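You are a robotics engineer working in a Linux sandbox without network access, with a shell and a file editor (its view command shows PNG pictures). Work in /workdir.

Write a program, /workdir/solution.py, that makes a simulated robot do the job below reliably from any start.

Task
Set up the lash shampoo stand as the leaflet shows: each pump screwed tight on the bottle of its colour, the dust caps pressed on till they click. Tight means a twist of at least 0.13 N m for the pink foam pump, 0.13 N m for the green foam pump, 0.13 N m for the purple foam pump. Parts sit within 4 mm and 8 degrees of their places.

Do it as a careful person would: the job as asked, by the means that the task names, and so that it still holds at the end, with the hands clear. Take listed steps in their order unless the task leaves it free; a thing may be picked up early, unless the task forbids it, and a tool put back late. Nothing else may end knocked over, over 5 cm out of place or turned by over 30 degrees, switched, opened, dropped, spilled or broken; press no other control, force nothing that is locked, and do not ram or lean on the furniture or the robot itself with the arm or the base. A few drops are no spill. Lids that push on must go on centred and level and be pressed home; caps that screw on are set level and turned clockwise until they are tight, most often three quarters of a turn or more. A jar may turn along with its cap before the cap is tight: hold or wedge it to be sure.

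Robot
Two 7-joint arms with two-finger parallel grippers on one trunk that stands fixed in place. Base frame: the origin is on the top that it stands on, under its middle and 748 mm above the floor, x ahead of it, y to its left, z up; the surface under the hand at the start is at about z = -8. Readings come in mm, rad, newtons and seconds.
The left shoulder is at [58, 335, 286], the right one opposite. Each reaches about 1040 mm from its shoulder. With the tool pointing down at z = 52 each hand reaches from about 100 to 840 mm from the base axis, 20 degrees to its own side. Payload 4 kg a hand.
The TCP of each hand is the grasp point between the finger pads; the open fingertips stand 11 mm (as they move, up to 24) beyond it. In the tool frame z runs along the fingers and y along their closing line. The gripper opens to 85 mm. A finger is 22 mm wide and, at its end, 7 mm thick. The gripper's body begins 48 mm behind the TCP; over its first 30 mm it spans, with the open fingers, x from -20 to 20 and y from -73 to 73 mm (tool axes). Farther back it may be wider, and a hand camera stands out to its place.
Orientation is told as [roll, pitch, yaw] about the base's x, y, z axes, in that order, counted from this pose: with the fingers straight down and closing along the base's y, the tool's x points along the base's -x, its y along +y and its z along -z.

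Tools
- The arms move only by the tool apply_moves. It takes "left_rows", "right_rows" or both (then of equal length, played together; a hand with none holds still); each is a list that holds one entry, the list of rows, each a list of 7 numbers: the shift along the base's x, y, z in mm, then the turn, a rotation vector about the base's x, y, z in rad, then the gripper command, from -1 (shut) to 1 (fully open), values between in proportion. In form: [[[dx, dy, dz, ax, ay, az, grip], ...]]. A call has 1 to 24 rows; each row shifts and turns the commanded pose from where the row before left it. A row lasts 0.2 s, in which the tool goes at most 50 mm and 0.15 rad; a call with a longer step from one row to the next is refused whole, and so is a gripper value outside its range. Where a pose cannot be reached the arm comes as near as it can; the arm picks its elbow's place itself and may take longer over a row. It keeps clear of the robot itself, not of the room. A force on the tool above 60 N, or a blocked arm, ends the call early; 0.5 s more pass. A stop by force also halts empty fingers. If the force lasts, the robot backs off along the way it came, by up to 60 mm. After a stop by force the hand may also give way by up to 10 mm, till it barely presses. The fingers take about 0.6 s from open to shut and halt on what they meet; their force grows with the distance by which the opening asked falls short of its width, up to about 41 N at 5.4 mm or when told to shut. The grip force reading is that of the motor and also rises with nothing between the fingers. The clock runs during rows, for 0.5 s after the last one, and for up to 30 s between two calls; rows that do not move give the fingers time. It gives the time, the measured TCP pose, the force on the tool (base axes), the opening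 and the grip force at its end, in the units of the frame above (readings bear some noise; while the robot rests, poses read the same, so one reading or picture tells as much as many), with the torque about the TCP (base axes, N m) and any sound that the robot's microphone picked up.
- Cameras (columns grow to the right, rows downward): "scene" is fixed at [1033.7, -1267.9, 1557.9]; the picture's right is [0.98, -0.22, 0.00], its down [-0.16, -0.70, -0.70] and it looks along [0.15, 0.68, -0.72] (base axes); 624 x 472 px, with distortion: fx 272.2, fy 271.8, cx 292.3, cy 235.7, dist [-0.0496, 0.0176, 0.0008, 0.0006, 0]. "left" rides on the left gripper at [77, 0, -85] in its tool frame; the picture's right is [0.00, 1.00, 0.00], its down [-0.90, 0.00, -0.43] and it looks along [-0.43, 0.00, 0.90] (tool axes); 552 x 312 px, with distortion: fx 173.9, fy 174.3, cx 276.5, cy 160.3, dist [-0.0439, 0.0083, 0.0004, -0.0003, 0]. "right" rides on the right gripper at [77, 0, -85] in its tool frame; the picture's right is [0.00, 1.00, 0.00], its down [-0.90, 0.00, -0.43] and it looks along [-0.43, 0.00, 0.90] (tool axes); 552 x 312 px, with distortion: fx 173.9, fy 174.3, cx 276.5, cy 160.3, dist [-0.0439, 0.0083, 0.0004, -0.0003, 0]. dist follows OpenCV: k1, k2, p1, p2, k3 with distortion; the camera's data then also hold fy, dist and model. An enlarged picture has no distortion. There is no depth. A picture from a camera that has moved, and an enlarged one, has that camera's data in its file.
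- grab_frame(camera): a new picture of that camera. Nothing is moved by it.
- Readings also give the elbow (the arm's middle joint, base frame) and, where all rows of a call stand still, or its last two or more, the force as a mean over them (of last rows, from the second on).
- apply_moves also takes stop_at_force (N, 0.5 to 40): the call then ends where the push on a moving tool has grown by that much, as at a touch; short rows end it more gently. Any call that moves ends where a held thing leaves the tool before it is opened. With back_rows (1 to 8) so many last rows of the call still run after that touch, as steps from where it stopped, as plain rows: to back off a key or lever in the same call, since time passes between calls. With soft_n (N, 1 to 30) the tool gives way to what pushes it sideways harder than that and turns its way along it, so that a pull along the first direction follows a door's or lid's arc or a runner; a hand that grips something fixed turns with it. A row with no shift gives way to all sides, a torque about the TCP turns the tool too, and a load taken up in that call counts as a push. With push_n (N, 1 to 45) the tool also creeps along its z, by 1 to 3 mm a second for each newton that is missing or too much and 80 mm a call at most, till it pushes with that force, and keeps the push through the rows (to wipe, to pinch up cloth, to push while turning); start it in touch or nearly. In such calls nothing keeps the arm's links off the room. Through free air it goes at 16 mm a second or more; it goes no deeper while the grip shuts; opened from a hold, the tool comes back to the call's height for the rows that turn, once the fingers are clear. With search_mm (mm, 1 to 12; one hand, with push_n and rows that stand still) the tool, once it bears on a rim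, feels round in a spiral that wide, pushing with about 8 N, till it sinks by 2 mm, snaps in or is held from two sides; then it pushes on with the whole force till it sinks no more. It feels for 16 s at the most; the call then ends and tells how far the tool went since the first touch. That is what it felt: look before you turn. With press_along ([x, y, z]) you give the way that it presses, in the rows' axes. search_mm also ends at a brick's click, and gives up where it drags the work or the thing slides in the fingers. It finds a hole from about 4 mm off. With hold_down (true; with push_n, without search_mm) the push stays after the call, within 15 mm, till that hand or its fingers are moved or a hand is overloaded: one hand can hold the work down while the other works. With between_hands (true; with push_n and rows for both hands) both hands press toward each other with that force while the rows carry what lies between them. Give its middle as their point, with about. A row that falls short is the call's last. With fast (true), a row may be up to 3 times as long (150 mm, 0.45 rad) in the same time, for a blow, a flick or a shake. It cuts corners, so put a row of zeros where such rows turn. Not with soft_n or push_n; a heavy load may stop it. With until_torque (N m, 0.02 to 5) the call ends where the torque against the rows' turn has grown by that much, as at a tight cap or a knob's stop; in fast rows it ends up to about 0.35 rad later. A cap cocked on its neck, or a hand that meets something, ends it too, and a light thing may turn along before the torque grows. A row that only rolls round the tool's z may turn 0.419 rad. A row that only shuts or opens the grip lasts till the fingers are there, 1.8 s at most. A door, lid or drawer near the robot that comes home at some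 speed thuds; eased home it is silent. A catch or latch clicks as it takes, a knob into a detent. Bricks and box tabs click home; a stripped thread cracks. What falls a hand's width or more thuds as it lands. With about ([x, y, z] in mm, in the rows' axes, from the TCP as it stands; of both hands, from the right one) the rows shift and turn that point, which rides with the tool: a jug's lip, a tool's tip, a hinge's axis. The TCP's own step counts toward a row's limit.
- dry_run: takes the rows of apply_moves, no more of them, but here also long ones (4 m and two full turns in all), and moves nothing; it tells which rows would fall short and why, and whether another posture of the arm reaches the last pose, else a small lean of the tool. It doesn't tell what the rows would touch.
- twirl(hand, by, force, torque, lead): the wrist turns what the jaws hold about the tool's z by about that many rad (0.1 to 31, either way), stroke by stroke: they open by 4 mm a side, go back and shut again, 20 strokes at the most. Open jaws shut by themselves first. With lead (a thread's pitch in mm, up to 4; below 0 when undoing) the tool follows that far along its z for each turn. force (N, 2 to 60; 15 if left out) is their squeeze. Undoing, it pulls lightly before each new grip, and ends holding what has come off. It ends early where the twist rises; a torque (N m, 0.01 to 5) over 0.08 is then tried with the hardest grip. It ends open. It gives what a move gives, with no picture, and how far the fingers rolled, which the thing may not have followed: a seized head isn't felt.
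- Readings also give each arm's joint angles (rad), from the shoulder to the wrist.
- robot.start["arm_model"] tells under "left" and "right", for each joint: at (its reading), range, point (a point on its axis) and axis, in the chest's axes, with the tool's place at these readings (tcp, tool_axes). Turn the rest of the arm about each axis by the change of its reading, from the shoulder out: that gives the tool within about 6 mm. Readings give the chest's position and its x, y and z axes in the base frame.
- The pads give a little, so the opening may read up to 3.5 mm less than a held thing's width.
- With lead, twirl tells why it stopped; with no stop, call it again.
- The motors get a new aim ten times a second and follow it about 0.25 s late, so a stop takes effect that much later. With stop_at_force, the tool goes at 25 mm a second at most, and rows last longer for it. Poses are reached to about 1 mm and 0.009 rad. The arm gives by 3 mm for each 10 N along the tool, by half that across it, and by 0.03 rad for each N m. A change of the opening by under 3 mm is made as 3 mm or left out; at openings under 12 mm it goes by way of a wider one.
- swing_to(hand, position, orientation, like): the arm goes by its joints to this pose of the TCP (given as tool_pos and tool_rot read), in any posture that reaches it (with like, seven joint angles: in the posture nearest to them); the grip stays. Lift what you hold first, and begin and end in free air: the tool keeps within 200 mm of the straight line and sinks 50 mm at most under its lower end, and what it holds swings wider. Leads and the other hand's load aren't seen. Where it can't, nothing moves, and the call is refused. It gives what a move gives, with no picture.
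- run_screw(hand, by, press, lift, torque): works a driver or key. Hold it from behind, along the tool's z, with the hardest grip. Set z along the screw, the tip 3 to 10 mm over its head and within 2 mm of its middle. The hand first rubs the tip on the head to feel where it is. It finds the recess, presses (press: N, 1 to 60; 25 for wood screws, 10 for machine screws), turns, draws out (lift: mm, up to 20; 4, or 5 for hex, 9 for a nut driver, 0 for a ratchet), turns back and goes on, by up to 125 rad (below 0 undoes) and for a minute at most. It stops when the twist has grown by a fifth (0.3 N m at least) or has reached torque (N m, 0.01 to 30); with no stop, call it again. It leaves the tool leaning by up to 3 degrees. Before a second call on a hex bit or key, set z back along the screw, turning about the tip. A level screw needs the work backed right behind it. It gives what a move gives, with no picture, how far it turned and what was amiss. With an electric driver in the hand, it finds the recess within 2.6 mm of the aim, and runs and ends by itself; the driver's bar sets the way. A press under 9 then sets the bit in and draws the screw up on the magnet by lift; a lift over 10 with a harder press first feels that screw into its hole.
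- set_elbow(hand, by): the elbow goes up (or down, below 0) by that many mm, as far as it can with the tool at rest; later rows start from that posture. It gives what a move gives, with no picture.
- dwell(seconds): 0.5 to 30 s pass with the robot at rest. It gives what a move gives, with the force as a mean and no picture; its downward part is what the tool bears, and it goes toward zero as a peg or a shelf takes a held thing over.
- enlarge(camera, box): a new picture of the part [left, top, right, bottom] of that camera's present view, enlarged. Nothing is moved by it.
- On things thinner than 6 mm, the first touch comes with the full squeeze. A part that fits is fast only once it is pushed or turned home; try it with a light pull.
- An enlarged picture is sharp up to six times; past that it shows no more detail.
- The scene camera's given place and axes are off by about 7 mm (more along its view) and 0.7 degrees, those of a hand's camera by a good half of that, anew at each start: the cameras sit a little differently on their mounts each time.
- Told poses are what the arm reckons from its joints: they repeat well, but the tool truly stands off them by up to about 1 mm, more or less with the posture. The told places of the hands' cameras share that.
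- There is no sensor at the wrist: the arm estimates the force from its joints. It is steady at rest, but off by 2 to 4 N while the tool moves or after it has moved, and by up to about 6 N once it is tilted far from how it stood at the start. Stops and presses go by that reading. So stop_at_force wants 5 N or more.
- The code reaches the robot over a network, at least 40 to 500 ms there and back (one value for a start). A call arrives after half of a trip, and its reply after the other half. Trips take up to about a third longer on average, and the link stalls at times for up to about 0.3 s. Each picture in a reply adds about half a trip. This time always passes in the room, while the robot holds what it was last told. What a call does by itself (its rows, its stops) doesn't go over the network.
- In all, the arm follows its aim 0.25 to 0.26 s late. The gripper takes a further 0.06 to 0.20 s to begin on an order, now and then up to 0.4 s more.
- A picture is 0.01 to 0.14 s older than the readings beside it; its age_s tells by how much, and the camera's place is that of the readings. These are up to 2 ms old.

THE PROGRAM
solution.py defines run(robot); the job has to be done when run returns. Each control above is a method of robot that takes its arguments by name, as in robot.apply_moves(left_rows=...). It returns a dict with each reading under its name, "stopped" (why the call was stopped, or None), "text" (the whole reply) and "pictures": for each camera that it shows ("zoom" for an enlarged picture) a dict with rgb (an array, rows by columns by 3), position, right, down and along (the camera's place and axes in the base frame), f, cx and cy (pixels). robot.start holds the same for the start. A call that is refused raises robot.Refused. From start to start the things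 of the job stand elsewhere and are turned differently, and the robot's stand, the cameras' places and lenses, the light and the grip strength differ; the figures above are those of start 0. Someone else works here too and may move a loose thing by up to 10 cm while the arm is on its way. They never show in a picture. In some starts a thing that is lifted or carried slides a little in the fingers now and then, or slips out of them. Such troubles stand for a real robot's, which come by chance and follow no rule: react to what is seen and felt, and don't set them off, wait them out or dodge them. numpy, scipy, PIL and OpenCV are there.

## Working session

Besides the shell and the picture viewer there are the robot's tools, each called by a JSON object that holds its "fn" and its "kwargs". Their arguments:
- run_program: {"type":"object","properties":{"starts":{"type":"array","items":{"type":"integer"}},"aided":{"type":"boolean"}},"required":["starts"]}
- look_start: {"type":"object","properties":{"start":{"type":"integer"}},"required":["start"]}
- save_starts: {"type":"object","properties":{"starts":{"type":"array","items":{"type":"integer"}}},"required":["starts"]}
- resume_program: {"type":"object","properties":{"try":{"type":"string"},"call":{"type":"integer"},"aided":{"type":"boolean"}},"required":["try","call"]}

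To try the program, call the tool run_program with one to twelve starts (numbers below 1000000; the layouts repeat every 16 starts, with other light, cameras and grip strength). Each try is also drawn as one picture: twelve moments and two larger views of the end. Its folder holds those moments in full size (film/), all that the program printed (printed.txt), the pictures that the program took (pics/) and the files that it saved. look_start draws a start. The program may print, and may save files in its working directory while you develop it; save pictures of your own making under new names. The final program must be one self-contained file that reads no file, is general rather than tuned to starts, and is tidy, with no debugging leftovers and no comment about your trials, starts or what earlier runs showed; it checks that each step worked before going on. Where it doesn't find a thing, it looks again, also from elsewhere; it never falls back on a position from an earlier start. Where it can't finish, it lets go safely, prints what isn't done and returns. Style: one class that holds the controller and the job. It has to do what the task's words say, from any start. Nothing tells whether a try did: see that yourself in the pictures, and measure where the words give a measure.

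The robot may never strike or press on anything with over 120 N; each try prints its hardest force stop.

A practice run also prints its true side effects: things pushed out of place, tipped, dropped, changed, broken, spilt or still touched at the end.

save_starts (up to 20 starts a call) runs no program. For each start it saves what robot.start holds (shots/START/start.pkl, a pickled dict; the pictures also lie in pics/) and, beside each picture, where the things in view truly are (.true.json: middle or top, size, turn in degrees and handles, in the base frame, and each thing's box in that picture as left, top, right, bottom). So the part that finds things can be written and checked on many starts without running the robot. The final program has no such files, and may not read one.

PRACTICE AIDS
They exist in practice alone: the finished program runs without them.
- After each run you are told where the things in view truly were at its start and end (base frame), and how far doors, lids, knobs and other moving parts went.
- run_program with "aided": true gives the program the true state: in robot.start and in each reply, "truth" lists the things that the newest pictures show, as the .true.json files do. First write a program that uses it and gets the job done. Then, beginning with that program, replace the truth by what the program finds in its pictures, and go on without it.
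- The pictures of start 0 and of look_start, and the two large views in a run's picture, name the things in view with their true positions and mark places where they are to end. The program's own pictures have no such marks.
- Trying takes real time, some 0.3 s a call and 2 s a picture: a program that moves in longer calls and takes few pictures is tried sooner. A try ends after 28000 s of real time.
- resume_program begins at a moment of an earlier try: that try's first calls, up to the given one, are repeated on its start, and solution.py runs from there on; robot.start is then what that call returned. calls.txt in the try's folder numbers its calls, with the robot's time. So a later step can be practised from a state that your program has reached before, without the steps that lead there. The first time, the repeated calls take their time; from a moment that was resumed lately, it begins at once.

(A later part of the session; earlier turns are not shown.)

```bash
cd /workdir && sed -n 285,400p src/00_head.py && sed -n 1,50p src/10_motion.py && cat src/30_camera.py src/35_fit.py
```

```text
        return np.hstack([transform(leaflet_board(), edges[:, :3]), edges[:, 3:] @ leaflet_board()[:3, :3].T])
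    if kind == "stand":
        circles = ((POCKETS, POCKET_RADIUS), (DOTS, DOT_RADIUS), (BRUSH_HOLES, BRUSH_HOLE_RADIUS))
        return np.vstack([rectangle(0, 0, 0, STAND_SIZE)]
                         + [ring(x, y, 0, radius) for places, radius in circles for x, y in places])
    if kind == "sockets":
        return np.vstack([ring(x, y, SOCKET_HEIGHT, radius) for x, y in SOCKETS for radius in SOCKET_RADII])
    if kind == "rack":
        return np.vstack([rectangle(0, RACK_Y, RACK_SIZE[2], RACK_SIZE)]
                         + [ring(x, RACK_Y, RACK_SIZE[2], RACK_HOLE_RADIUS) for x in RACK_HOLES])
    return np.vstack([rectangle(0, 0, TRAY_RIM, TRAY_SIZE), rectangle(0, 0, TRAY_RIM, TRAY_SIZE - 6),
                      rectangle(0, 0, 0, TRAY_SIZE)])


def part_edges(kind, eye):
    """The outline and the lines of a part that an eye sees; all in the part's frame."""
    profile = np.array(PROFILES[kind], float)
    stations, radii = np.r_[0, profile[:, 0], profile[-1, 0]], np.r_[0, profile[:, 1], 0]
    rise, flare = np.diff(stations), np.diff(radii)
    # A band of the surface faces the eye where rise * (eye . outward) exceeds its limit.
    limits = rise * radii[:-1] + flare * (eye[2] - stations[:-1])
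    edges = []
    for k, (station, radius, shows) in enumerate(profile):
        circle = ring(0, 0, station, radius)
        faces = np.outer(circle[:, :2] @ eye[:2] / radius, rise[k:k + 2]) > limits[k:k + 2]
        convex = rise[k] * flare[k + 1] < flare[k] * rise[k + 1]
        edges.append(circle[faces.any(1) & (bool(shows) | (convex & ~faces.all(1)))])
        if abs(limits[k]) < rise[k] * norm(eye[:2]) and rise[k] > 2:
            share = ((np.arange(rise[k] // 2) + 0.5) / (rise[k] // 2))[:, None]
            half_angle = np.arccos(limits[k] / (rise[k] * norm(eye[:2])))
            for out in heading(np.arctan2(eye[1], eye[0]) + np.array([half_angle, -half_angle])):
                along = rise[k] * UP + flare[k] * out
                points = stations[k] * UP + radii[k] * out + share * along
                edges.append(np.hstack([points, np.tile(unit(along), (len(share), 1))]))
    edges = np.vstack(edges)
    sight = unit(eye - edges[:, :3])
    rays = edges[:, None, :3] + np.geomspace(1, 90, 22)[:, None] * sight[:, None]
    inside = norm(rays[..., :2]) < np.interp(rays[..., 2], stations, radii) - 0.25
    return edges[~inside.any(1) & (norm(np.cross(edges[:, 3:], sight)) > 0.3)]


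def edge_map(rgb):
    """Per pixel: the contrast of the edge there times the cosine and sine of twice its direction."""
    smooth = cv2.GaussianBlur(rgb.astype(np.float32), (0, 0), 1.0)
    bands = cv2.transform(smooth, np.array([[0.33, 0.34, 0.33], [0.7, -0.7, 0], [0, -0.7, 0.7]]))
    across, down = (cv2.Sobel(bands, -1, *order, scale=1 / 8) for order in ((1, 0), (0, 1)))
    light = cv2.blur(bands[..., 0], (11, 11)) + 40
    squared = np.dstack([(down ** 2 - across ** 2).sum(2), -2 * (across * down).sum(2)])
    return squared * (CONTRAST_UNIT / light / np.sqrt(norm(squared) + 1e-6))[..., None]


def squared_edges(edges):
    edges = edges.astype(np.float32)
    return edges * np.hypot(edges[..., :1], edges[..., 1:])


def hue_map(rgb):
    """Per pixel: the cosine between its hue and that of each colour, and how strong its hue is."""
    red, green, blue = cv2.split(np.log(rgb.astype(np.float32) + 10))
    strength, hue = cv2.cartToPolar(red - green, blue - green)
    return np.dstack([np.cos(hue - HUES[colour]) for colour in COLOURS]), strength[..., None]


def colour_map(rgb):
    """Per pixel: how much it looks like each of the colours, from 0 to 1."""
    likeness, strength = hue_map(rgb)
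    return np.clip((strength - 0.18) / 0.14, 0, 1) * np.clip((likeness - 0.85) / 0.09, 0, 1)


def peaks(scores, apart, count):
    """Row and column of the highest local tops of a map."""
    tops = np.argwhere((scores == ndimage.maximum_filter(scores, int(2 * apart / MAP_CELL))) & (scores > 0))
    return tops[np.argsort(-scores[tuple(tops.T)])[:count]]


def sample(image, pixels):
    """Values of an image at pixels (n x m x 2); zero outside it."""
    return cv2.remap(image, pixels.astype(np.float32), None, cv2.INTER_LINEAR)


def level_freedom(shift, rise, turn=0.0, tilt=0.0):
    """The shifts and turns, one to a row, by which a thing on the table may be off."""
    sizes = np.array([shift, shift, rise, tilt, tilt, turn], float)
    return np.diag(sizes)[sizes > 0]


def twisted(pose, twist, about):
    """A pose after a shift and a turn (six numbers) about a point."""
    axes = turn_matrix(twist[3:])
    return make_pose(about + twist[:3] - axes @ about, axes) @ pose


class LashStandJob:
    """The robot's controller and the job."""

    def __init__(self, robot):
        self.robot = robot
        self.state = dict(robot.start)
        self.arm_model = robot.start["arm_model"]
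        self.opening = {hand: 85.0 for hand in HANDS}
        self.held = {hand: None for hand in HANDS}
        self.parked = set()
        self.table = SAFE_HEIGHT - 60
        self.fixed = {}
        self.parts = [Record(kind=kind, colour=colour, foot=None, axis=UP, seat=None, seen_at=None, tried=[],
                             missed_at=None, in_doubt=False, fast=False, failures=0)
                      for kind, colours in (("bottle", COLOURS), ("pump", COLOURS), ("brush", (None,) * 2), ("cap", (None,) * 3))
                      for colour in colours]
        self.pockets = {}
        self.clicks = 0
        self.field = None
        self.lenses = {hand: {key: picture[key] for key in ("f", "cx", "cy")} for hand, picture in robot.start["pictures"].items()}
        self.camera_error = {hand: np.eye(4) for hand in HANDS}
        self.random = np.random.default_rng(0)

    # ------------------------------------------------------------------ robot

    def call(self, control, **arguments):
        reply = getattr(self.robot, control)(**arguments)
        self.state.update(reply)
        self.clicks += bool(re.search(r"heard:.*(snap|click)", reply["text"]))
        return reply

    def pose(self, hand):
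        axes = Rotation.from_euler("xyz", self.state[hand + "_tool_rot"]).as_matrix() @ TOOL_DOWN
        return make_pose(self.state[hand + "_tool_pos"], axes)

    def angles(self, hand):
        return np.array(self.state[hand + "_joint angles"])

    def rows(self, hand, steps):
        grip = float(np.clip(self.opening[hand] / 42.5 - 1, -1, 1))
        return {hand + "_rows": [[[float(v) for v in step] + [grip] for step in steps]]}

    def play(self, hand, steps, **options):
        """Runs rows in as many calls as it takes and returns the last reply."""
        for chunk in np.array_split(np.asarray(steps, float), -(-len(steps) // 24)):
            reply = self.call("apply_moves", **self.rows(hand, chunk), **options)
            if reply["stopped"]:
                break
        self.check_grip(hand)
        return reply

    def check_grip(self, hand):
        held = self.held[hand]
        if held and self.state[hand + "_opening"] < held.opening - 2.5:
            held.part.seen_at, self.held[hand] = self.pose(hand)[:3, 3], None
            raise Trouble(f"the {self.name(held.part)} slipped out of the fingers")

    @staticmethod
    def name(part):
        return f"{part.colour} {part.kind}" if part.colour else part.kind

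    def set_jaws(self, hand, opening):
        self.opening[hand] = float(np.clip(opening, 0, 85))
        self.play(hand, np.zeros((1, 6)))
        return self.state[hand + "_opening"]

    def move(self, hand, goal, stride=40.0, **options):
        """Moves straight to a pose nearby."""
        return self.play(hand, leg(self.pose(hand), goal, stride), **options)

    def lower(self, hand, goal, force=6.0):
        """Moves straight toward a pose till the tool meets something; tells whether it did."""
        for _ in range(4):
    # ------------------------------------------------------------------ cameras

    def camera_pose(self, view):
        return view.told @ self.camera_error[view.hand]

    def project(self, view, points):
        """Pixels (column, row) of points in a picture; far outside it for points behind the camera."""
        pose = self.camera_pose(view)
        local = (points - pose[:3, 3]) @ pose[:3, :3]
        return local[..., :2] * view.f / np.maximum(local[..., 2:], 1e-3) + view.centre

    def rays(self, view, pixels):
        local = np.concatenate([(pixels - view.centre) / view.f, np.ones(pixels.shape[:-1] + (1,))], -1)
        return unit(local @ self.camera_pose(view)[:3, :3].T)

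    def picture(self, hand, box):
        """An undistorted picture of a part of the hand camera's view."""
        shot = self.call("enlarge", camera=hand, box=[int(round(v)) for v in box])["pictures"]["zoom"]
        told = make_pose(shot["position"], np.column_stack([shot["right"], shot["down"], shot["along"]]))
        return self.prepare(Record(hand=hand, rgb=np.asarray(shot["rgb"]), f=shot["f"], told=told, tool=self.pose(hand),
                                   centre=np.array([shot["cx"], shot["cy"]]), opening=self.state[hand + "_opening"]))

    def prepare(self, view):
        """Adds to a picture its edges and their noise, and where the fingers are in it."""
        view.edges = np.rint(edge_map(view.rgb)).astype(np.int16)
        view.noise = max(float(np.percentile(norm(view.edges[::3, ::3]), 35)), 0.002 * CONTRAST_UNIT)
        spheres = hand_spheres(view.opening)
        spheres = spheres[spheres[:, 2] > -80]
        view.fingers, view.load = placed(view.tool, spheres), placed(view.tool, self.load(view.hand))
        view.clear = np.pad(np.ones(np.subtract(view.rgb.shape[:2], 8), np.uint8), 4)
        for sphere, pixel in zip(view.fingers, self.project(view, view.fingers[:, :3])):
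            radius = view.f * (1.2 * sphere[3] + 3) / ((sphere[:3] - view.told[:3, 3]) @ view.told[:3, 2])
            cv2.circle(view.clear, [int(v) for v in pixel], int(radius), 0, -1)
        return view

    def look(self, hand, target, radius):
        """A picture that is enlarged on a ball around a point."""
        lens = self.lenses[hand]
        size = np.array(PICTURE_SIZE, float)
        local = transform(np.linalg.inv(self.pose(hand) @ CAMERA_MOUNT), [target])[0]
        middle = local[:2] / max(local[2], 20) * lens["f"] + (lens["cx"], lens["cy"])
        half = size / 2 * np.clip(2 * radius * lens["f"] / max(local[2], 20) / size[1], 1 / 6, 1)
        middle = np.clip(middle, half, size - half)
        return self.picture(hand, [*(middle - half), *(middle + half)])

    def vantages(self, hand, target, distance, sights=None):
        """Tool poses from which the camera sees a point clear of the fingers, and their costs."""
        yaws = yaw_matrix(np.radians(np.arange(0, 360, 20.0)))
        leans = np.concatenate([np.zeros((1, 3))] + [lean * heading(np.radians(np.arange(0, 360, 45.0)))
                                                     for lean in (0.3, 0.6)])
        axes = (turn_matrix(leans)[:, None] @ yaws @ TOOL_DOWN).reshape(-1, 3, 3)
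        poses = np.concatenate([make_pose(target - axes @ (CAMERA_MOUNT[:3, 3] + far * SIGHT_LINE), axes)
                                for far in (distance, distance + 70)])
        cost = self.rate(hand, poses, [], 85.0, [], self.load(hand), 18.0) + np.repeat([0.0, 1.5], len(axes))
        able = np.isfinite(cost)
        poses, cost = poses[able], cost[able]
        eyes = (poses @ CAMERA_MOUNT)[:, :3, 3]
        sights = np.array([target + 25 * UP]) if sights is None else sights
        share = np.linspace(0.02, 0.9, 40)[:, None]
        lines = sights[None, :, None] * (1 - share) + eyes[:, None, None] * share
        return poses, cost + 8 * (self.gaps(lines, self.parts).min(-1) < 1).mean(-1)

    def look_around(self, hand, target, distance, radius, count, by_turning=False, sights=None):
        """Pictures of a place from several sides; 'by_turning' also turns the camera widely between them."""
        poses, cost = self.vantages(hand, target, distance, sights)
        directions = poses[:, :3, :3] @ SIGHT_LINE
        views = []
        for _ in range(count + 5):
            total = cost + 0.5 * self.effort(hand, poses) + 3 * (1 + directions[:, 2])
            if len(views) == count or not np.isfinite(total).any():
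                break
            best = np.argmin(total)
            alike = np.arccos(np.clip(directions @ directions[best], -1, 1))
            apart = turn_between(poses, poses[best])
            if self.travel(hand, poses[best], opening=85.0):
                views.append(self.look(hand, target, radius))
                cost = cost + 6 * np.exp(-(alike / 0.4) ** 2) + (10 * np.exp(-(apart / 1.3) ** 2) if by_turning else 0)
            cost[apart < 0.5] = np.inf
        return views

    def survey(self, hand):
        """Pairs of wide pictures, and enlarged ones, from well above the hand's side of the table."""
        side, pairs, close = SIDES[hand], [], []
        for x, y, lean in SURVEY_STOPS[hand]:
            outward = np.array([x, y, 0]) - self.shoulder(hand)
            yaw = side * max(0.0, side * np.arctan2(outward[1], outward[0]) + 0.15)
            axes = yaw_matrix(yaw) @ turn_matrix([0, -lean, 0]) @ TOOL_DOWN
            stop, pair = make_pose([x, y, SAFE_HEIGHT], axes), []
            for shift, left in ((-22, 6), (22, 256)):
                if self.travel(hand, shifted(stop, shift * axes[:, 1]), opening=85.0):
                    pair.append(self.picture(hand, [0, 0, 552, 312]))
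                    close.append(self.picture(hand, [left, 15, left + 290, 180]))
            pairs += [pair] if len(pair) == 2 else []
        return pairs, close

    # ------------------------------------------------------------------ fitting shapes to pictures

    @staticmethod
    def middle(kind, pose):
        return transform(pose, [UP * 0.6 * SHAPES[kind][-1][1] if kind in SHAPES else fixed_edges(kind)[:, :3].mean(0)])[0]

    def hidden(self, eye, points, skip, spheres=()):
        """Whether a known thing, or one of the spheres, stands between the eye and each point."""
        way, length = unit(eye - points), norm(eye - points)
        spheres = np.vstack([np.reshape(spheres, (-1, 4))] + [
            placed(self.part_pose(part), part_spheres(part.kind)) for part in self.parts
            if part.foot is not None and not any(part is other for other in skip)
            and norm(part.foot - points.mean(0)) < 330])
        along = way @ spheres[:, :3].T - (way * points).sum(1)[:, None]
        apart = (points ** 2).sum(1)[:, None] - 2 * points @ spheres[:, :3].T + (spheres[:, :3] ** 2).sum(1)
        blocked = (apart - np.maximum(along, 0) ** 2 < spheres[:, 3] ** 2).any(1)
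        for pose, half in self.boxes(skip):
            start, step = (points - pose[:3, 3]) @ pose[:3, :3], way @ pose[:3, :3] + 1e-9
            ends = np.sort([(-half - start) / step, (half - start) / step], 0)
            blocked |= np.maximum(ends[0].max(1), 4) < np.minimum(ends[1].min(1), length)
        return blocked

    def visible_edges(self, view, kind, pose, skip):
        """Points and tangents, in the base frame, of the edges of a thing that should show in a picture."""
        eye = self.camera_pose(view)[:3, 3]
        edges = part_edges(kind, (eye - pose[:3, 3]) @ pose[:3, :3]) if kind in PROFILES else fixed_edges(kind)
        edges = np.hstack([transform(pose, edges[:, :3]), edges[:, 3:] @ pose[:3, :3].T])
        pixels = self.project(view, edges[:, :3])
        edges = edges[np.all((pixels > 4) & (pixels < np.array(view.rgb.shape[1::-1]) - 5), axis=1)]
        in_front = view.fingers if "load" in skip else np.vstack([view.fingers, view.load])
        return edges[~self.hidden(eye, edges[:, :3], [kind, *skip], in_front)] if len(edges) else edges

    def probe(self, view, edges, offsets):
        """How clearly the picture shows each edge (0 to 1) when it is moved sideways by each offset."""
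        points, tangents = edges[:, :3], edges[:, 3:]
        normals = unit(np.cross(points - self.camera_pose(view)[:3, 3], tangents))
        step = self.project(view, points + tangents) - self.project(view, points)
        angle = 2 * np.arctan2(step[:, 1:], step[:, :1])
        found = squared_edges(sample(view.edges, self.project(view, points[:, None] + offsets[:, None] * normals[:, None])))
        contrast = np.sqrt(np.maximum(found[..., 0] * np.cos(angle) + found[..., 1] * np.sin(angle), 0))
        pixel = norm(points[0] - self.camera_pose(view)[:3, 3]) / view.f
        peak = ndimage.maximum_filter1d(contrast, 2 * int(2 * pixel / (offsets[1] - offsets[0])) + 3, axis=1) + 1e-9
        return (contrast / peak) ** 4 * peak ** 2 / (peak ** 2 + (3 * view.noise) ** 2), normals

    def fit(self, kind, pose, views, freedom, skip=(), rounds=(1.0, 0.35, 0.15)):
        """Moves a thing till its edges lie on those in the pictures; returns its pose and how well they do.

        The rows of 'freedom' are the shifts and turns by which it may be off."""
        middle, score, moved = self.middle(kind, pose), 0.0, np.zeros(len(freedom))
        for scale in rounds:
            seen = [(view, self.visible_edges(view, kind, pose, skip)) for view in views]
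            seen = [(view, edges) for view, edges in seen if len(edges) > 5]
            if not seen:
                return pose, 0.0
            reach = max(2.5 * scale * (norm(freedom[:, :3]) + (40 if kind in SHAPES else 100) * norm(freedom[:, 3:])).max(), 4.0)
            offsets = np.linspace(-reach, reach, 81)
            table, normals = map(np.vstack, zip(*(self.probe(view, edges, offsets) for view, edges in seen)))
            table -= table.mean(1, keepdims=True)
            arms = np.vstack([edges[:, :3] for _, edges in seen]) - middle
            slopes = np.hstack([normals, np.cross(arms, normals)]) @ freedom.T * 40 / reach
            mean, spread = np.zeros(len(freedom)), scale ** 2 * np.eye(len(freedom))
            for blur in (3.0, 2.0, 1.2, 0.7, 0.4, 0.2):
                trials = self.random.multivariate_normal(mean, spread, 60 * len(freedom))
                columns = 40 + trials @ slopes.T
                spots = np.dstack([columns, np.broadcast_to(np.arange(len(table)), columns.shape)])
                scores = sample(ndimage.gaussian_filter1d(table, blur, axis=1), spots).mean(1)
                best = trials[np.argsort(0.004 * scores.max() * norm(moved + trials) ** 2 - scores)[:8 * len(freedom)]]
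                mean, spread = best.mean(0), 0.8 * np.atleast_2d(np.cov(best.T)) + 0.2 * spread
            pose, score = twisted(pose, mean @ freedom, middle), scores.max() * len(table) / (len(table) + 30)
            moved += mean
        return pose, score

    def edge_rays(self, view, pose):
        """The stand's edges in its own frame, and the rays in the camera's frame along which a picture shows them."""
        edges, offsets = self.visible_edges(view, "stand", pose, ()), np.linspace(-2, 2, 41)
        table, normals = self.probe(view, edges, offsets)
        best = table.argmax(1)
        clear = (table.max(1) > 0.5) & (np.abs(offsets[best]) < 1.9)
        found = edges[:, :3] + offsets[best, None] * normals
        edges = np.hstack([edges[:, :3] - pose[:3, 3], edges[:, 3:]]).reshape(-1, 3) @ pose[:3, :3]
        return edges.reshape(-1, 6)[clear], unit(transform(np.linalg.inv(self.camera_pose(view)), found))[clear]

    def calibrate(self, views):
        """Finds the stand's pose, and how each hand camera sits on its mount, from pictures of the stand."""
        for size in (5.0, 1.0):
            matches, guess = [], self.fixed["stand"]
            for view in views:
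                pose, score = self.fit("stand", guess, [view], np.diag([size] * 3 + [size / 250] * 3))
                if score > 0.3:
                    matches.append((view, *self.edge_rays(view, pose)))

            def unpack(x):
                errors = {hand: twisted(np.eye(4), x[k:k + 6] * ((1,) * 3 + (0.003,) * 3), np.zeros(3))
                          for hand, k in zip(HANDS, (0, 6))}
                return errors, twisted(guess, np.r_[x[12:15], 0, 0, x[15] * 0.01], guess[:3, 3])

            def misses(x):
                errors, stand = unpack(x)
                result = [x[:12] * 0.15]
                for view, edges, rays in matches:
                    camera = np.linalg.inv(stand) @ view.told @ errors[view.hand]
                    across = unit(np.cross(rays @ camera[:3, :3].T, edges[:, 3:]))
                    result.append(((edges[:, :3] - camera[:3, 3]) * across).sum(1))
                return np.concatenate(result)

            solution = least_squares(misses, np.zeros(16), loss="soft_l1", f_scale=0.5)
            self.camera_error, self.fixed["stand"] = unpack(solution.x)
        self.table = self.fixed["stand"][2, 3] - STAND_SIZE[2]
```

```bash
cd /workdir && cat src/38_depth.py src/40_find.py src/45_locate.py
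```

```text
    # ------------------------------------------------------------------ obstacles

    def depth_view(self, pair):
        """Depths along the view, where there is enough to see, from two pictures side by side."""
        first, second = (self.camera_pose(view) for view in pair)
        right = unit(second[:3, 3] - first[:3, 3])
        down = unit(np.cross(first[:3, 2], right))
        axes = np.stack([right, down, np.cross(right, down)], 1)
        view = Record(**vars(pair[0]))
        view.told = make_pose(first[:3, 3], axes) @ np.linalg.inv(self.camera_error[view.hand])
        rays = self.rays(view, np.dstack(np.meshgrid(np.arange(-64.0, 552), np.arange(312.0))))
        pixels = [self.project(each, pose[:3, 3] + rays) for each, pose in zip(pair, (first, second))]
        images = [sample(cv2.GaussianBlur(each.rgb, (0, 0), 0.7), where) for each, where in zip(pair, pixels)]
        matcher = cv2.StereoSGBM_create(0, 64, 5, P1=150, P2=1500, disp12MaxDiff=1, preFilterCap=31, uniquenessRatio=15,
                                        speckleWindowSize=60, speckleRange=1, mode=cv2.STEREO_SGBM_MODE_HH)
        shift = matcher.compute(*images)[:, 64:] / 16
        edges = squared_edges(sample(view.edges, pixels[0][:, 64:]))
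        usable = (shift > 4) & (norm(edges) - edges[..., 0] > 2 * (4 * view.noise) ** 2)
        usable &= cv2.erode(sample(view.clear, pixels[0][:, 64:]), np.ones((7, 7))) > 0.9
        view.depth = np.where(usable, view.f * norm(second[:3, 3] - first[:3, 3]) / np.maximum(shift, 1), 0).astype(np.float32)
        return view

    def obstacle_points(self, pairs):
        """Points above the table on which two places of the camera agree."""
        views = [self.depth_view(pair) for pair in pairs]
        clouds = []
        for view in views:
            rows, columns = np.nonzero(view.depth)
            local = np.column_stack([(np.stack([columns, rows], 1) - view.centre) / view.f, np.ones(len(rows))])
            clouds.append(transform(self.camera_pose(view), local * view.depth[rows, columns, None]))
        points = np.vstack(clouds)
        points = points[(points[:, 2] > self.table + 35) & (points[:, 2] < SAFE_HEIGHT - 30) & (norm(points[:, :2]) < 1300)]
        agree, deny = np.zeros(len(points)), np.zeros(len(points))
        for view in views:
            columns, rows = np.rint(np.clip(self.project(view, points), -1, 600)).astype(int).T
            seen = np.flatnonzero((columns >= 0) & (columns < 552) & (rows >= 0) & (rows < 312))
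            depth = (points[seen] - view.told[:3, 3]) @ view.told[:3, 2]
            found = view.depth[rows[seen], columns[seen]]
            miss = (found - depth) / (6 + (depth / 130) ** 2)
            agree[seen] += (found > 0) & (np.abs(miss) < 1)
            deny[seen] += miss > 3
        return points[(agree >= 2) & (agree > 2 * deny)]

    def map_obstacles(self, points):
        """Makes a field of distances to what stands high on the table and has no shape of its own here."""
        self.field = None
        points = points[(points[:, 2] > self.table + 55) & (self.gaps(points) > 28)]
        for name, size in (("stand", STAND_SIZE[:2] + 40), ("pump tray", TRAY_SIZE), ("bottle tray", TRAY_SIZE)):
            if name in self.fixed:
                points = points[(np.abs(transform(np.linalg.inv(self.fixed[name]), points)[:, :2]) > size / 2).any(1)]
        origin, cell, shape = np.array([-100.0, -800.0, self.table]), 8.0, (170, 230)
        cells = np.rint((points - origin) / cell).astype(int)
        cells = cells[((cells[:, :2] >= 0) & (cells[:, :2] < shape)).all(1)]
        heights, counts = np.zeros(shape), np.zeros(shape)
        np.maximum.at(heights, tuple(cells[:, :2].T), cells[:, 2] + 1)
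        np.add.at(counts, tuple(cells[:, :2].T), 1)
        heights = ndimage.grey_closing(heights * (ndimage.uniform_filter(counts, 3) > 0.7), 9)
        distance = ndimage.distance_transform_edt(np.arange(52) >= heights[..., None], cell) - cell / 2
        if heights.any():
            self.field = Record(origin=origin, cell=cell, distance=distance.astype(np.float32))

    # ------------------------------------------------------------------ finding things

    def overhead(self, views, z, colours=False):
        """A map of the edges, or the colours, that the pictures agree on in the level plane at z."""
        grid = np.dstack([*np.meshgrid(MAP_X, MAP_Y), np.full((len(MAP_Y), len(MAP_X)), z)])
        total, weights = np.zeros(grid.shape[:2] + (3 if colours else 2,), np.float32), np.zeros(grid.shape[:2], np.float32)
        for view in views:
            rows, columns = np.nonzero(sample(view.clear, self.project(view, grid[::8, ::8])))
            if len(rows) == 0:
                continue
            window = tuple(slice(max(8 * k.min() - 8, 0), 8 * k.max() + 8) for k in (rows, columns))
            pixels = self.project(view, grid[window])
            weight = sample(view.clear, pixels) * unit(view.told[:3, 3] - grid[window])[..., 2] ** 3
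            if colours:
                layers = colour_map(sample(cv2.blur(view.rgb, (3, 3)), pixels))
            else:
                layers = squared_edges(edge_map(sample(view.rgb, pixels)))
                layers /= cv2.dilate(norm(layers), np.ones((5, 5)))[..., None] + (3 * view.noise) ** 2
                layers -= cv2.GaussianBlur(layers, (0, 0), 4)
            total[window] += weight[..., None] * layers
            weights[window] += weight
        return total / (weights[..., None] + 0.6)

    def sweep(self, views, edges, yaws, count, blur=0.5):
        """The level poses on the table at which the pictures show a set of level edges best."""
        reach = int(norm(edges[:, :2]).max() / MAP_CELL) + 2
        layers = cv2.split(cv2.GaussianBlur(self.overhead(views, self.table + edges[0, 2]), (0, 0), blur))
        best, best_yaw = np.zeros((2, *layers[0].shape), np.float32)
        for yaw in yaws:
            cells = np.rint(edges[:, :3] @ yaw_matrix(yaw).T / MAP_CELL).astype(int) + reach
            angle, score = 2 * (np.arctan2(edges[:, 4], edges[:, 3]) + yaw), 0
            for layer, weights in zip(layers, (np.cos(angle), np.sin(angle))):
                kernel = np.zeros((2 * reach + 1,) * 2, np.float32)
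                np.add.at(kernel, (cells[:, 1], cells[:, 0]), weights / len(edges))
                score += cv2.filter2D(layer, -1, kernel, borderType=cv2.BORDER_CONSTANT)
            best_yaw[score > best], best = yaw, np.maximum(best, score)
        return [make_pose([MAP_X[column], MAP_Y[row], self.table], yaw_matrix(best_yaw[row, column]))
                for row, column in peaks(best, 20, count)]

    def best_views(self, views, point, count):
        """The pictures that show a point largest."""
        seen = [view for view in views if sample(view.clear, self.project(view, point[None, None]))[0, 0] > 0.5]
        return sorted(seen, key=lambda view: norm(view.told[:3, 3] - point) / view.f)[:count]

    def best_fit(self, kind, guesses, views, freedom, skip=()):
        """The best fit, as pose and score, that any of several guesses leads to."""
        def fitted(guess, rounds):
            chosen = self.best_views(views, self.middle(kind, guess), 6 if kind in SHAPES else 12)
            return self.fit(kind, guess, chosen, freedom(guess) if callable(freedom) else freedom, skip, rounds)

        rough = sorted((fitted(guess, (1.0,)) for guess in guesses), key=lambda result: -result[1])
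        return max((fitted(pose, (0.5, 0.2)) for pose, _ in rough[:3]), key=lambda result: result[1], default=(None, 0.0))

    def find_stand(self, views, table):
        """The stand's pose and its score, if the table's top is at about this height."""
        rise = UP * (table + STAND_SIZE[2] - self.table)
        guesses = self.sweep(views, fixed_edges("stand") + np.r_[rise, 0, 0, 0], np.radians(np.arange(0, 360, 5)), 2, 1.5)
        return self.best_fit("stand", [shifted(guess, rise) for guess in guesses], views, level_freedom(4, 4, 0.04))

    def find_trays(self, views):
        """Finds the two trays, and the rack and the brush sockets on them."""
        trays = []
        for place in self.sweep(views, rectangle(0, 0, TRAY_RIM, TRAY_SIZE), np.radians(np.arange(0, 180, 3)), 12, 1.2):
            if len(trays) < 2 and all(norm(place[:3, 3] - other[:3, 3]) > TRAY_SIZE[0] - 10 for other in trays):
                trays.append(self.best_fit("tray", [place], views, level_freedom(3, 0, 0.025))[0])
        for kind, name in (("rack", "pump tray"), ("sockets", "bottle tray")):
            guesses = [tray @ make_pose(np.zeros(3), yaw_matrix(turn)) for tray in trays for turn in (0, np.pi)]
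            if guesses:
                self.fixed[kind] = self.best_fit(kind, guesses, views, level_freedom(1.5, 0, 0.005))[0]
                trays.sort(key=lambda tray: norm(tray[:3, 3] - self.fixed[kind][:3, 3]))
                self.fixed[name] = trays.pop(0)

    def find_leaflet(self, points, views):
        """Finds the leaflet as the sloping plane that holds most points at most heights."""
        points = np.unique(np.rint((points - UP * self.table) / 6), axis=0) * 6
        layers = (points[:, 2] // 24).astype(int)

        def support(yaw):
            offsets = points @ heading(yaw + np.pi / 2) - points[:, 2] / np.tan(LEAFLET_SLOPE)
            counts = np.histogram2d(offsets, layers, (np.arange(-1300, 1301, 4), np.arange(15)))[0]
            totals = np.sqrt(ndimage.uniform_filter1d(counts, 4, axis=0).clip(0)).sum(1)
            return totals.max(), yaw, totals.argmax() * 4 - 1300, offsets

        _, yaw, offset, offsets = max(map(support, np.radians(np.arange(0, 360, 1.5))), key=lambda found: found[0])
        along = points[np.abs(offsets - offset) < 10] @ heading(yaw)
        along = along[np.abs(along - np.median(along)) < 280]
        guess = make_pose(heading(yaw) * np.percentile(along, (1, 99)).mean() + heading(yaw + np.pi / 2) * offset
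                          + UP * self.table, yaw_matrix(yaw))
        fits = [self.fit("leaflet", shifted(guess, aside * guess[:3, 0]), views, level_freedom(10, 0.5, 0.03))
                for aside in range(-90, 91, 30)]
        self.fixed["leaflet"] = max(fits, key=lambda result: result[1])[0]

    def spots(self, part, views, rest):
        """Points at which the pictures hint at a part that rests in a certain way, with a heading if they tell one."""
        station, height, rise = rest
        if part.colour:
            layer = self.overhead(views, self.table + height, colours=True)[..., COLOURS.index(part.colour)]
            layer = cv2.GaussianBlur(layer, (0, 0), 3) - 1.6 * cv2.GaussianBlur(layer, (0, 0), 25) - 0.04
            return [(np.array([MAP_X[column], MAP_Y[row], self.table + height]), None) for row, column in peaks(layer, 25, 6)]
        if rise == 1:
            edges = ring(0, 0, height, np.interp(station, *np.array(PROFILES[part.kind]).T[:2]))
            return [(pose[:3, 3] + UP * height, None) for pose in self.sweep(views, edges, [0.0], 30)]
        edges = part_edges(part.kind, np.array([400.0, 0.0, station]))[:, [2, 1, 0, 5, 4, 3]]
        edges = (edges - (station, 0, 0, 0, 0, 0)) * (np.sqrt(1 - rise ** 2), 1, 0, 1, 1, 0) + (0, 0, height, 0, 0, 0)
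        return [(pose[:3, 3] + UP * height, np.arctan2(pose[1, 0], pose[0, 0]))
                for pose in self.sweep(views, edges, np.radians(np.arange(0, 360, 7.5)), 30)]

    @staticmethod
    def looseness(pose, size, may_lean=False):
        """The shifts and turns by which a part that rests on the table may be off."""
        if abs(pose[2, 2]) > 0.9999 and not may_lean:
            return level_freedom(size, 0.6 * size)
        return np.vstack([level_freedom(size, 0.6 * size), np.hstack([np.zeros((2, 3)), pose[:3, :2].T * 0.03 * size])])

    def colour_share(self, part, pose, views):
        """One where the pictures show a part's colour at a pose, else less."""
        if part.colour is None:
            return 1.0
        points = transform(pose, np.vstack([ring(0, 0, station, 12)[:, :3] for station in (73, 82)]))
        samples = [sample(cv2.blur(view.rgb, (3, 3)), self.project(view, points[None])) for view in views]
        shares = [colour_map(rgb)[..., COLOURS.index(part.colour)].mean() for rgb in samples]
        return min(0.3 + 4 * max(shares, default=0.0), 1.0)

    def is_other(self, part, point):
        """Whether a point that was spotted lies within some other part, but for the pump under a cap."""
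        pumps = [other for other in self.parts if part.kind == "cap" and other.kind == "pump" and other.fast]
        return self.gaps(point, [part, "floor", *pumps, *self.fixed]) < 1

    def search(self, part, views, rests):
        """Poses, with scores and the best first, at which the pictures may show a part."""
        found = []
        for rest in rests:
            station, height, rise = rest
            spots = [spot for spot in self.spots(part, views, rest) if self.gaps(spot[0] - UP * 12 * (height < 40 and rise == 1), self.parts) > -3
                     and not self.is_other(part, spot[0])]
            for point, yaw in spots[:4 if part.colour else 12]:
                yaws = [0.0] if abs(rise) == 1 else np.radians(np.arange(0, 360, 24)) if yaw is None else (yaw, yaw + np.pi)
                axes = heading(np.array(yaws)) * np.sqrt(1 - rise ** 2) + UP * rise
                guesses = [make_pose(point - station * axis, axis_frame(axis)) for axis in axes]
                pose, score = self.best_fit(part.kind, guesses, views, lambda pose: self.looseness(pose, 4), [part])
                found.append((pose, score * self.colour_share(part, pose, self.best_views(views, point, 6))))
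                if part.colour and found[-1][1] > 2 * SEEN:
                    return found[-1:]
        return sorted(found, key=lambda result: -result[1])

    # ------------------------------------------------------------------ keeping track of things

    def survey_table(self):
        surveys = [self.survey(hand) for hand in sorted(HANDS, key=lambda hand: hand in self.parked)]
        return [first + second for first, second in zip(*surveys)]

    def close_views(self, target, distance, radius, count, sights=None):
        """Pictures of a place from several sides, by the hand that is better placed for it."""
        views = []
        for hand in sorted(HANDS, key=lambda hand: norm(target - self.shoulder(hand)) + 170 * (hand in self.parked)):
            if len(views) < count:
                views += self.look_around(hand, target, distance, radius, count - len(views), sights=sights)
        return views

    def get_bearings(self):
        """Surveys the table, calibrates the cameras on the stand, and finds all that stands there."""
        for hand in HANDS:
            self.move(hand, shifted(self.pose(hand), UP * max(SAFE_HEIGHT - self.pose(hand)[2, 3], 0)))
        pairs, close = self.survey_table()
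        wide = [view for pair in pairs for view in pair]
        self.fixed, self.field = {}, None
        pose, score = max((self.find_stand(wide, table) for table in (-10.0, 0.0)), key=lambda result: result[1])
        if score < HINT:
            raise Trouble("the stand is nowhere to be seen")
        self.fixed["stand"] = pose
        above = self.best_views(close, pose[:3, 3], 16)
        self.calibrate(above)
        points = self.obstacle_points(pairs)
        self.find_leaflet(points, wide)
        self.map_obstacles(points)
        around = [view for hand in HANDS[::-1] for view in self.look_around(hand, self.fixed["stand"][:3, 3], 245, 95, 5, True)]
        self.calibrate(around + above)
        self.read_dots(around + above)
        points = self.obstacle_points(pairs)
        self.field = None
        self.find_leaflet(points, wide)
        self.find_trays(close)
        doubtful = self.find_parts(close)
        self.map_obstacles(points)
        for part in doubtful:
            with contextlib.suppress(Trouble):
                self.locate(part, everywhere=False)

    def read_dots(self, views):
        """Gives each colour the pocket behind the dot of that colour."""
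        dots = transform(self.fixed["stand"], [(x, y, 0) for x, y in DOTS])[None]
        likeness = sum(sample(hue_map(cv2.blur(view.rgb, (3, 3)))[0] * view.clear[..., None], self.project(view, dots))[0]
                       for view in views)
        order = max(itertools.permutations(range(3)), key=lambda order: likeness[order, range(3)].sum())
        self.pockets = {colour: POCKETS[k] for colour, k in zip(COLOURS, order)}

    def find_parts(self, views):
        """Finds the loose parts in the survey's pictures; returns those that need a closer look."""
        doubtful = []
        for _, alike in itertools.groupby(self.parts, self.name):
            found = None
            for part in alike:
                tray = self.fixed.get("pump tray" if part.kind in ("pump", "cap") else "bottle tray", self.fixed["stand"])
                part.foot, part.seen_at = None, tray[:3, 3]
                found = found or self.search(part, views, RESTS[part.kind][:3 if part.kind == "pump" else 1])
                free = (result for result in found if self.gaps(self.middle(part.kind, result[0]), list(self.fixed)) > 0)
                pose, score = next(free, (None, 0.0))
                if score > HINT:
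                    self.note(part, pose)
                if score < SEEN + 0.03:
                    doubtful.append(part)
        return doubtful

    def note(self, part, pose):
        part.foot, part.axis, part.seen_at = pose[:3, 3], pose[:3, 2], self.middle(part.kind, pose)

    def recognise(self, part, pose, views, size=4.0):
        """Whether the pictures show a part at about a pose; if so, notes just where."""
        pose, score = self.fit(part.kind, pose, views, self.looseness(pose, size, may_lean=True), [part])
        if abs(pose[2, 2]) > 0.96:
            upright = make_pose(np.zeros(3), axis_frame(UP * np.sign(pose[2, 2])))
            upright = shifted(upright, self.middle(part.kind, pose) - self.middle(part.kind, upright))
            upright, upright_score = self.fit(part.kind, upright, views, self.looseness(upright, 2.0), [part], (0.6, 0.2))
            if upright_score > 0.85 * score:
                pose, score = upright, upright_score
        seen = score * self.colour_share(part, pose, views) > SEEN
        if seen:
            self.note(part, pose)
        return seen

    def inspect(self, part, pose):
        """Looks closely whether a part is at about a pose, and whether the loose ones round it still are at theirs."""
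        middle = self.middle(part.kind, pose)
        views = self.close_views(middle, 215, 85, 2, sights=transform(pose, part_spheres(part.kind)[:, :3]) + 12 * UP)
        if not self.recognise(part, pose, views):
            return False
        for other in self.parts:
            if other is not part and other.foot is not None and other.seat is None:
                other_pose = self.part_pose(other)
                in_view = [len(self.visible_edges(view, other.kind, other_pose, [other])) > 55 for view in views]
                if all(in_view) and not self.recognise(other, other_pose, views, 2.0):
                    other.in_doubt = True
        return True

    def locate(self, part, everywhere=True):
        """Finds a part: where it was last seen, else round there, else anywhere on the table."""
        part.in_doubt = False
        if part.foot is not None and self.inspect(part, self.part_pose(part)):
            return
        part.foot, part.seat = None, None
        scans = [lambda: self.close_views(np.r_[part.seen_at[:2], self.table + 30], 310, 170, 4)]
        for scan in scans + [lambda: self.survey_table()[1]] * everywhere:
            views = scan()
            found = self.search(part, views, RESTS[part.kind])
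            if not found or found[0][1] < 1.5 * SEEN:
                found = sorted(found + self.search(part, views, ODD_RESTS[part.kind]), key=lambda result: -result[1])
            for pose, score in found[:3]:
                if part.kind == "cap" and pose[:3, 2] @ part.axis < -0.5:
                    pose = pose @ CAP_FLIP
                if score > HINT and self.inspect(part, pose):
                    return
        raise Trouble(f"the {self.name(part)} is nowhere to be seen")

    def confirm(self, part, hand):
        """A last look at a part from just before the grasp; returns the level shift by which it was off."""
        pose = self.part_pose(part)
        view = self.look(hand, part.seen_at, 0.55 * SHAPES[part.kind][-1][1] + 15)
        across, up, along = axis_frame(unit(part.seen_at - view.told[:3, 3])).T
        freedom = np.array([[*(1.5 * across), 0, 0, 0], [*(1.5 * up), 0, 0, 0], [0, 0, 0, *(0.02 * along)]])
        found, score = self.fit(part.kind, pose, [view], freedom[:2 + (abs(part.axis[2]) < 0.9999)], [part])
        if score > 0.8 * SEEN and norm(found[:3, 3] - part.foot) < 7:
            self.note(part, found)
        elif len(self.visible_edges(view, part.kind, pose, [part])) > 40:
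            unchanged = part.missed_at is not None and norm(part.missed_at - part.foot) < 4
            part.missed_at = part.foot
            if not unchanged:
                raise Trouble(f"the {self.name(part)} is no longer where it was")
        return (part.seen_at - self.middle(part.kind, pose)) * (1, 1, 0)

    def check_stand(self, hand):
        """Looks where the stand is now and takes the seated parts along; returns by how far it has moved."""
        before = self.fixed["stand"]
        pose, score = self.fit("stand", before, [self.look(hand, before[:3, 3], 115)], level_freedom(1.5, 0, 0.012))
        if score < SEEN:
            views = self.look_around(hand, before[:3, 3], 300, 170, 3)
            pose, score = self.fit("stand", before, views, level_freedom(4, 0, 0.03))
            if score < SEEN:
                pose, score = self.find_stand(views, self.table)
            if score < HINT:
                raise Trouble("the stand is no longer to be seen")
        self.fixed["stand"] = shifted(pose, UP * (before[2, 3] - pose[2, 3]))
        for part in self.parts:
            if part.seat is not None:
                self.note_seated(part, part.seat)
        corners = [(-POCKETS[0][0], 0, 0), (POCKETS[0][0], 0, 0)]
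        return norm(transform(self.fixed["stand"], corners) - transform(before, corners)).max()

    def note_seated(self, part, seat):
        part.seat = seat
        self.note(part, make_pose(transform(self.fixed["stand"], [seat])[0], np.eye(3)))
```

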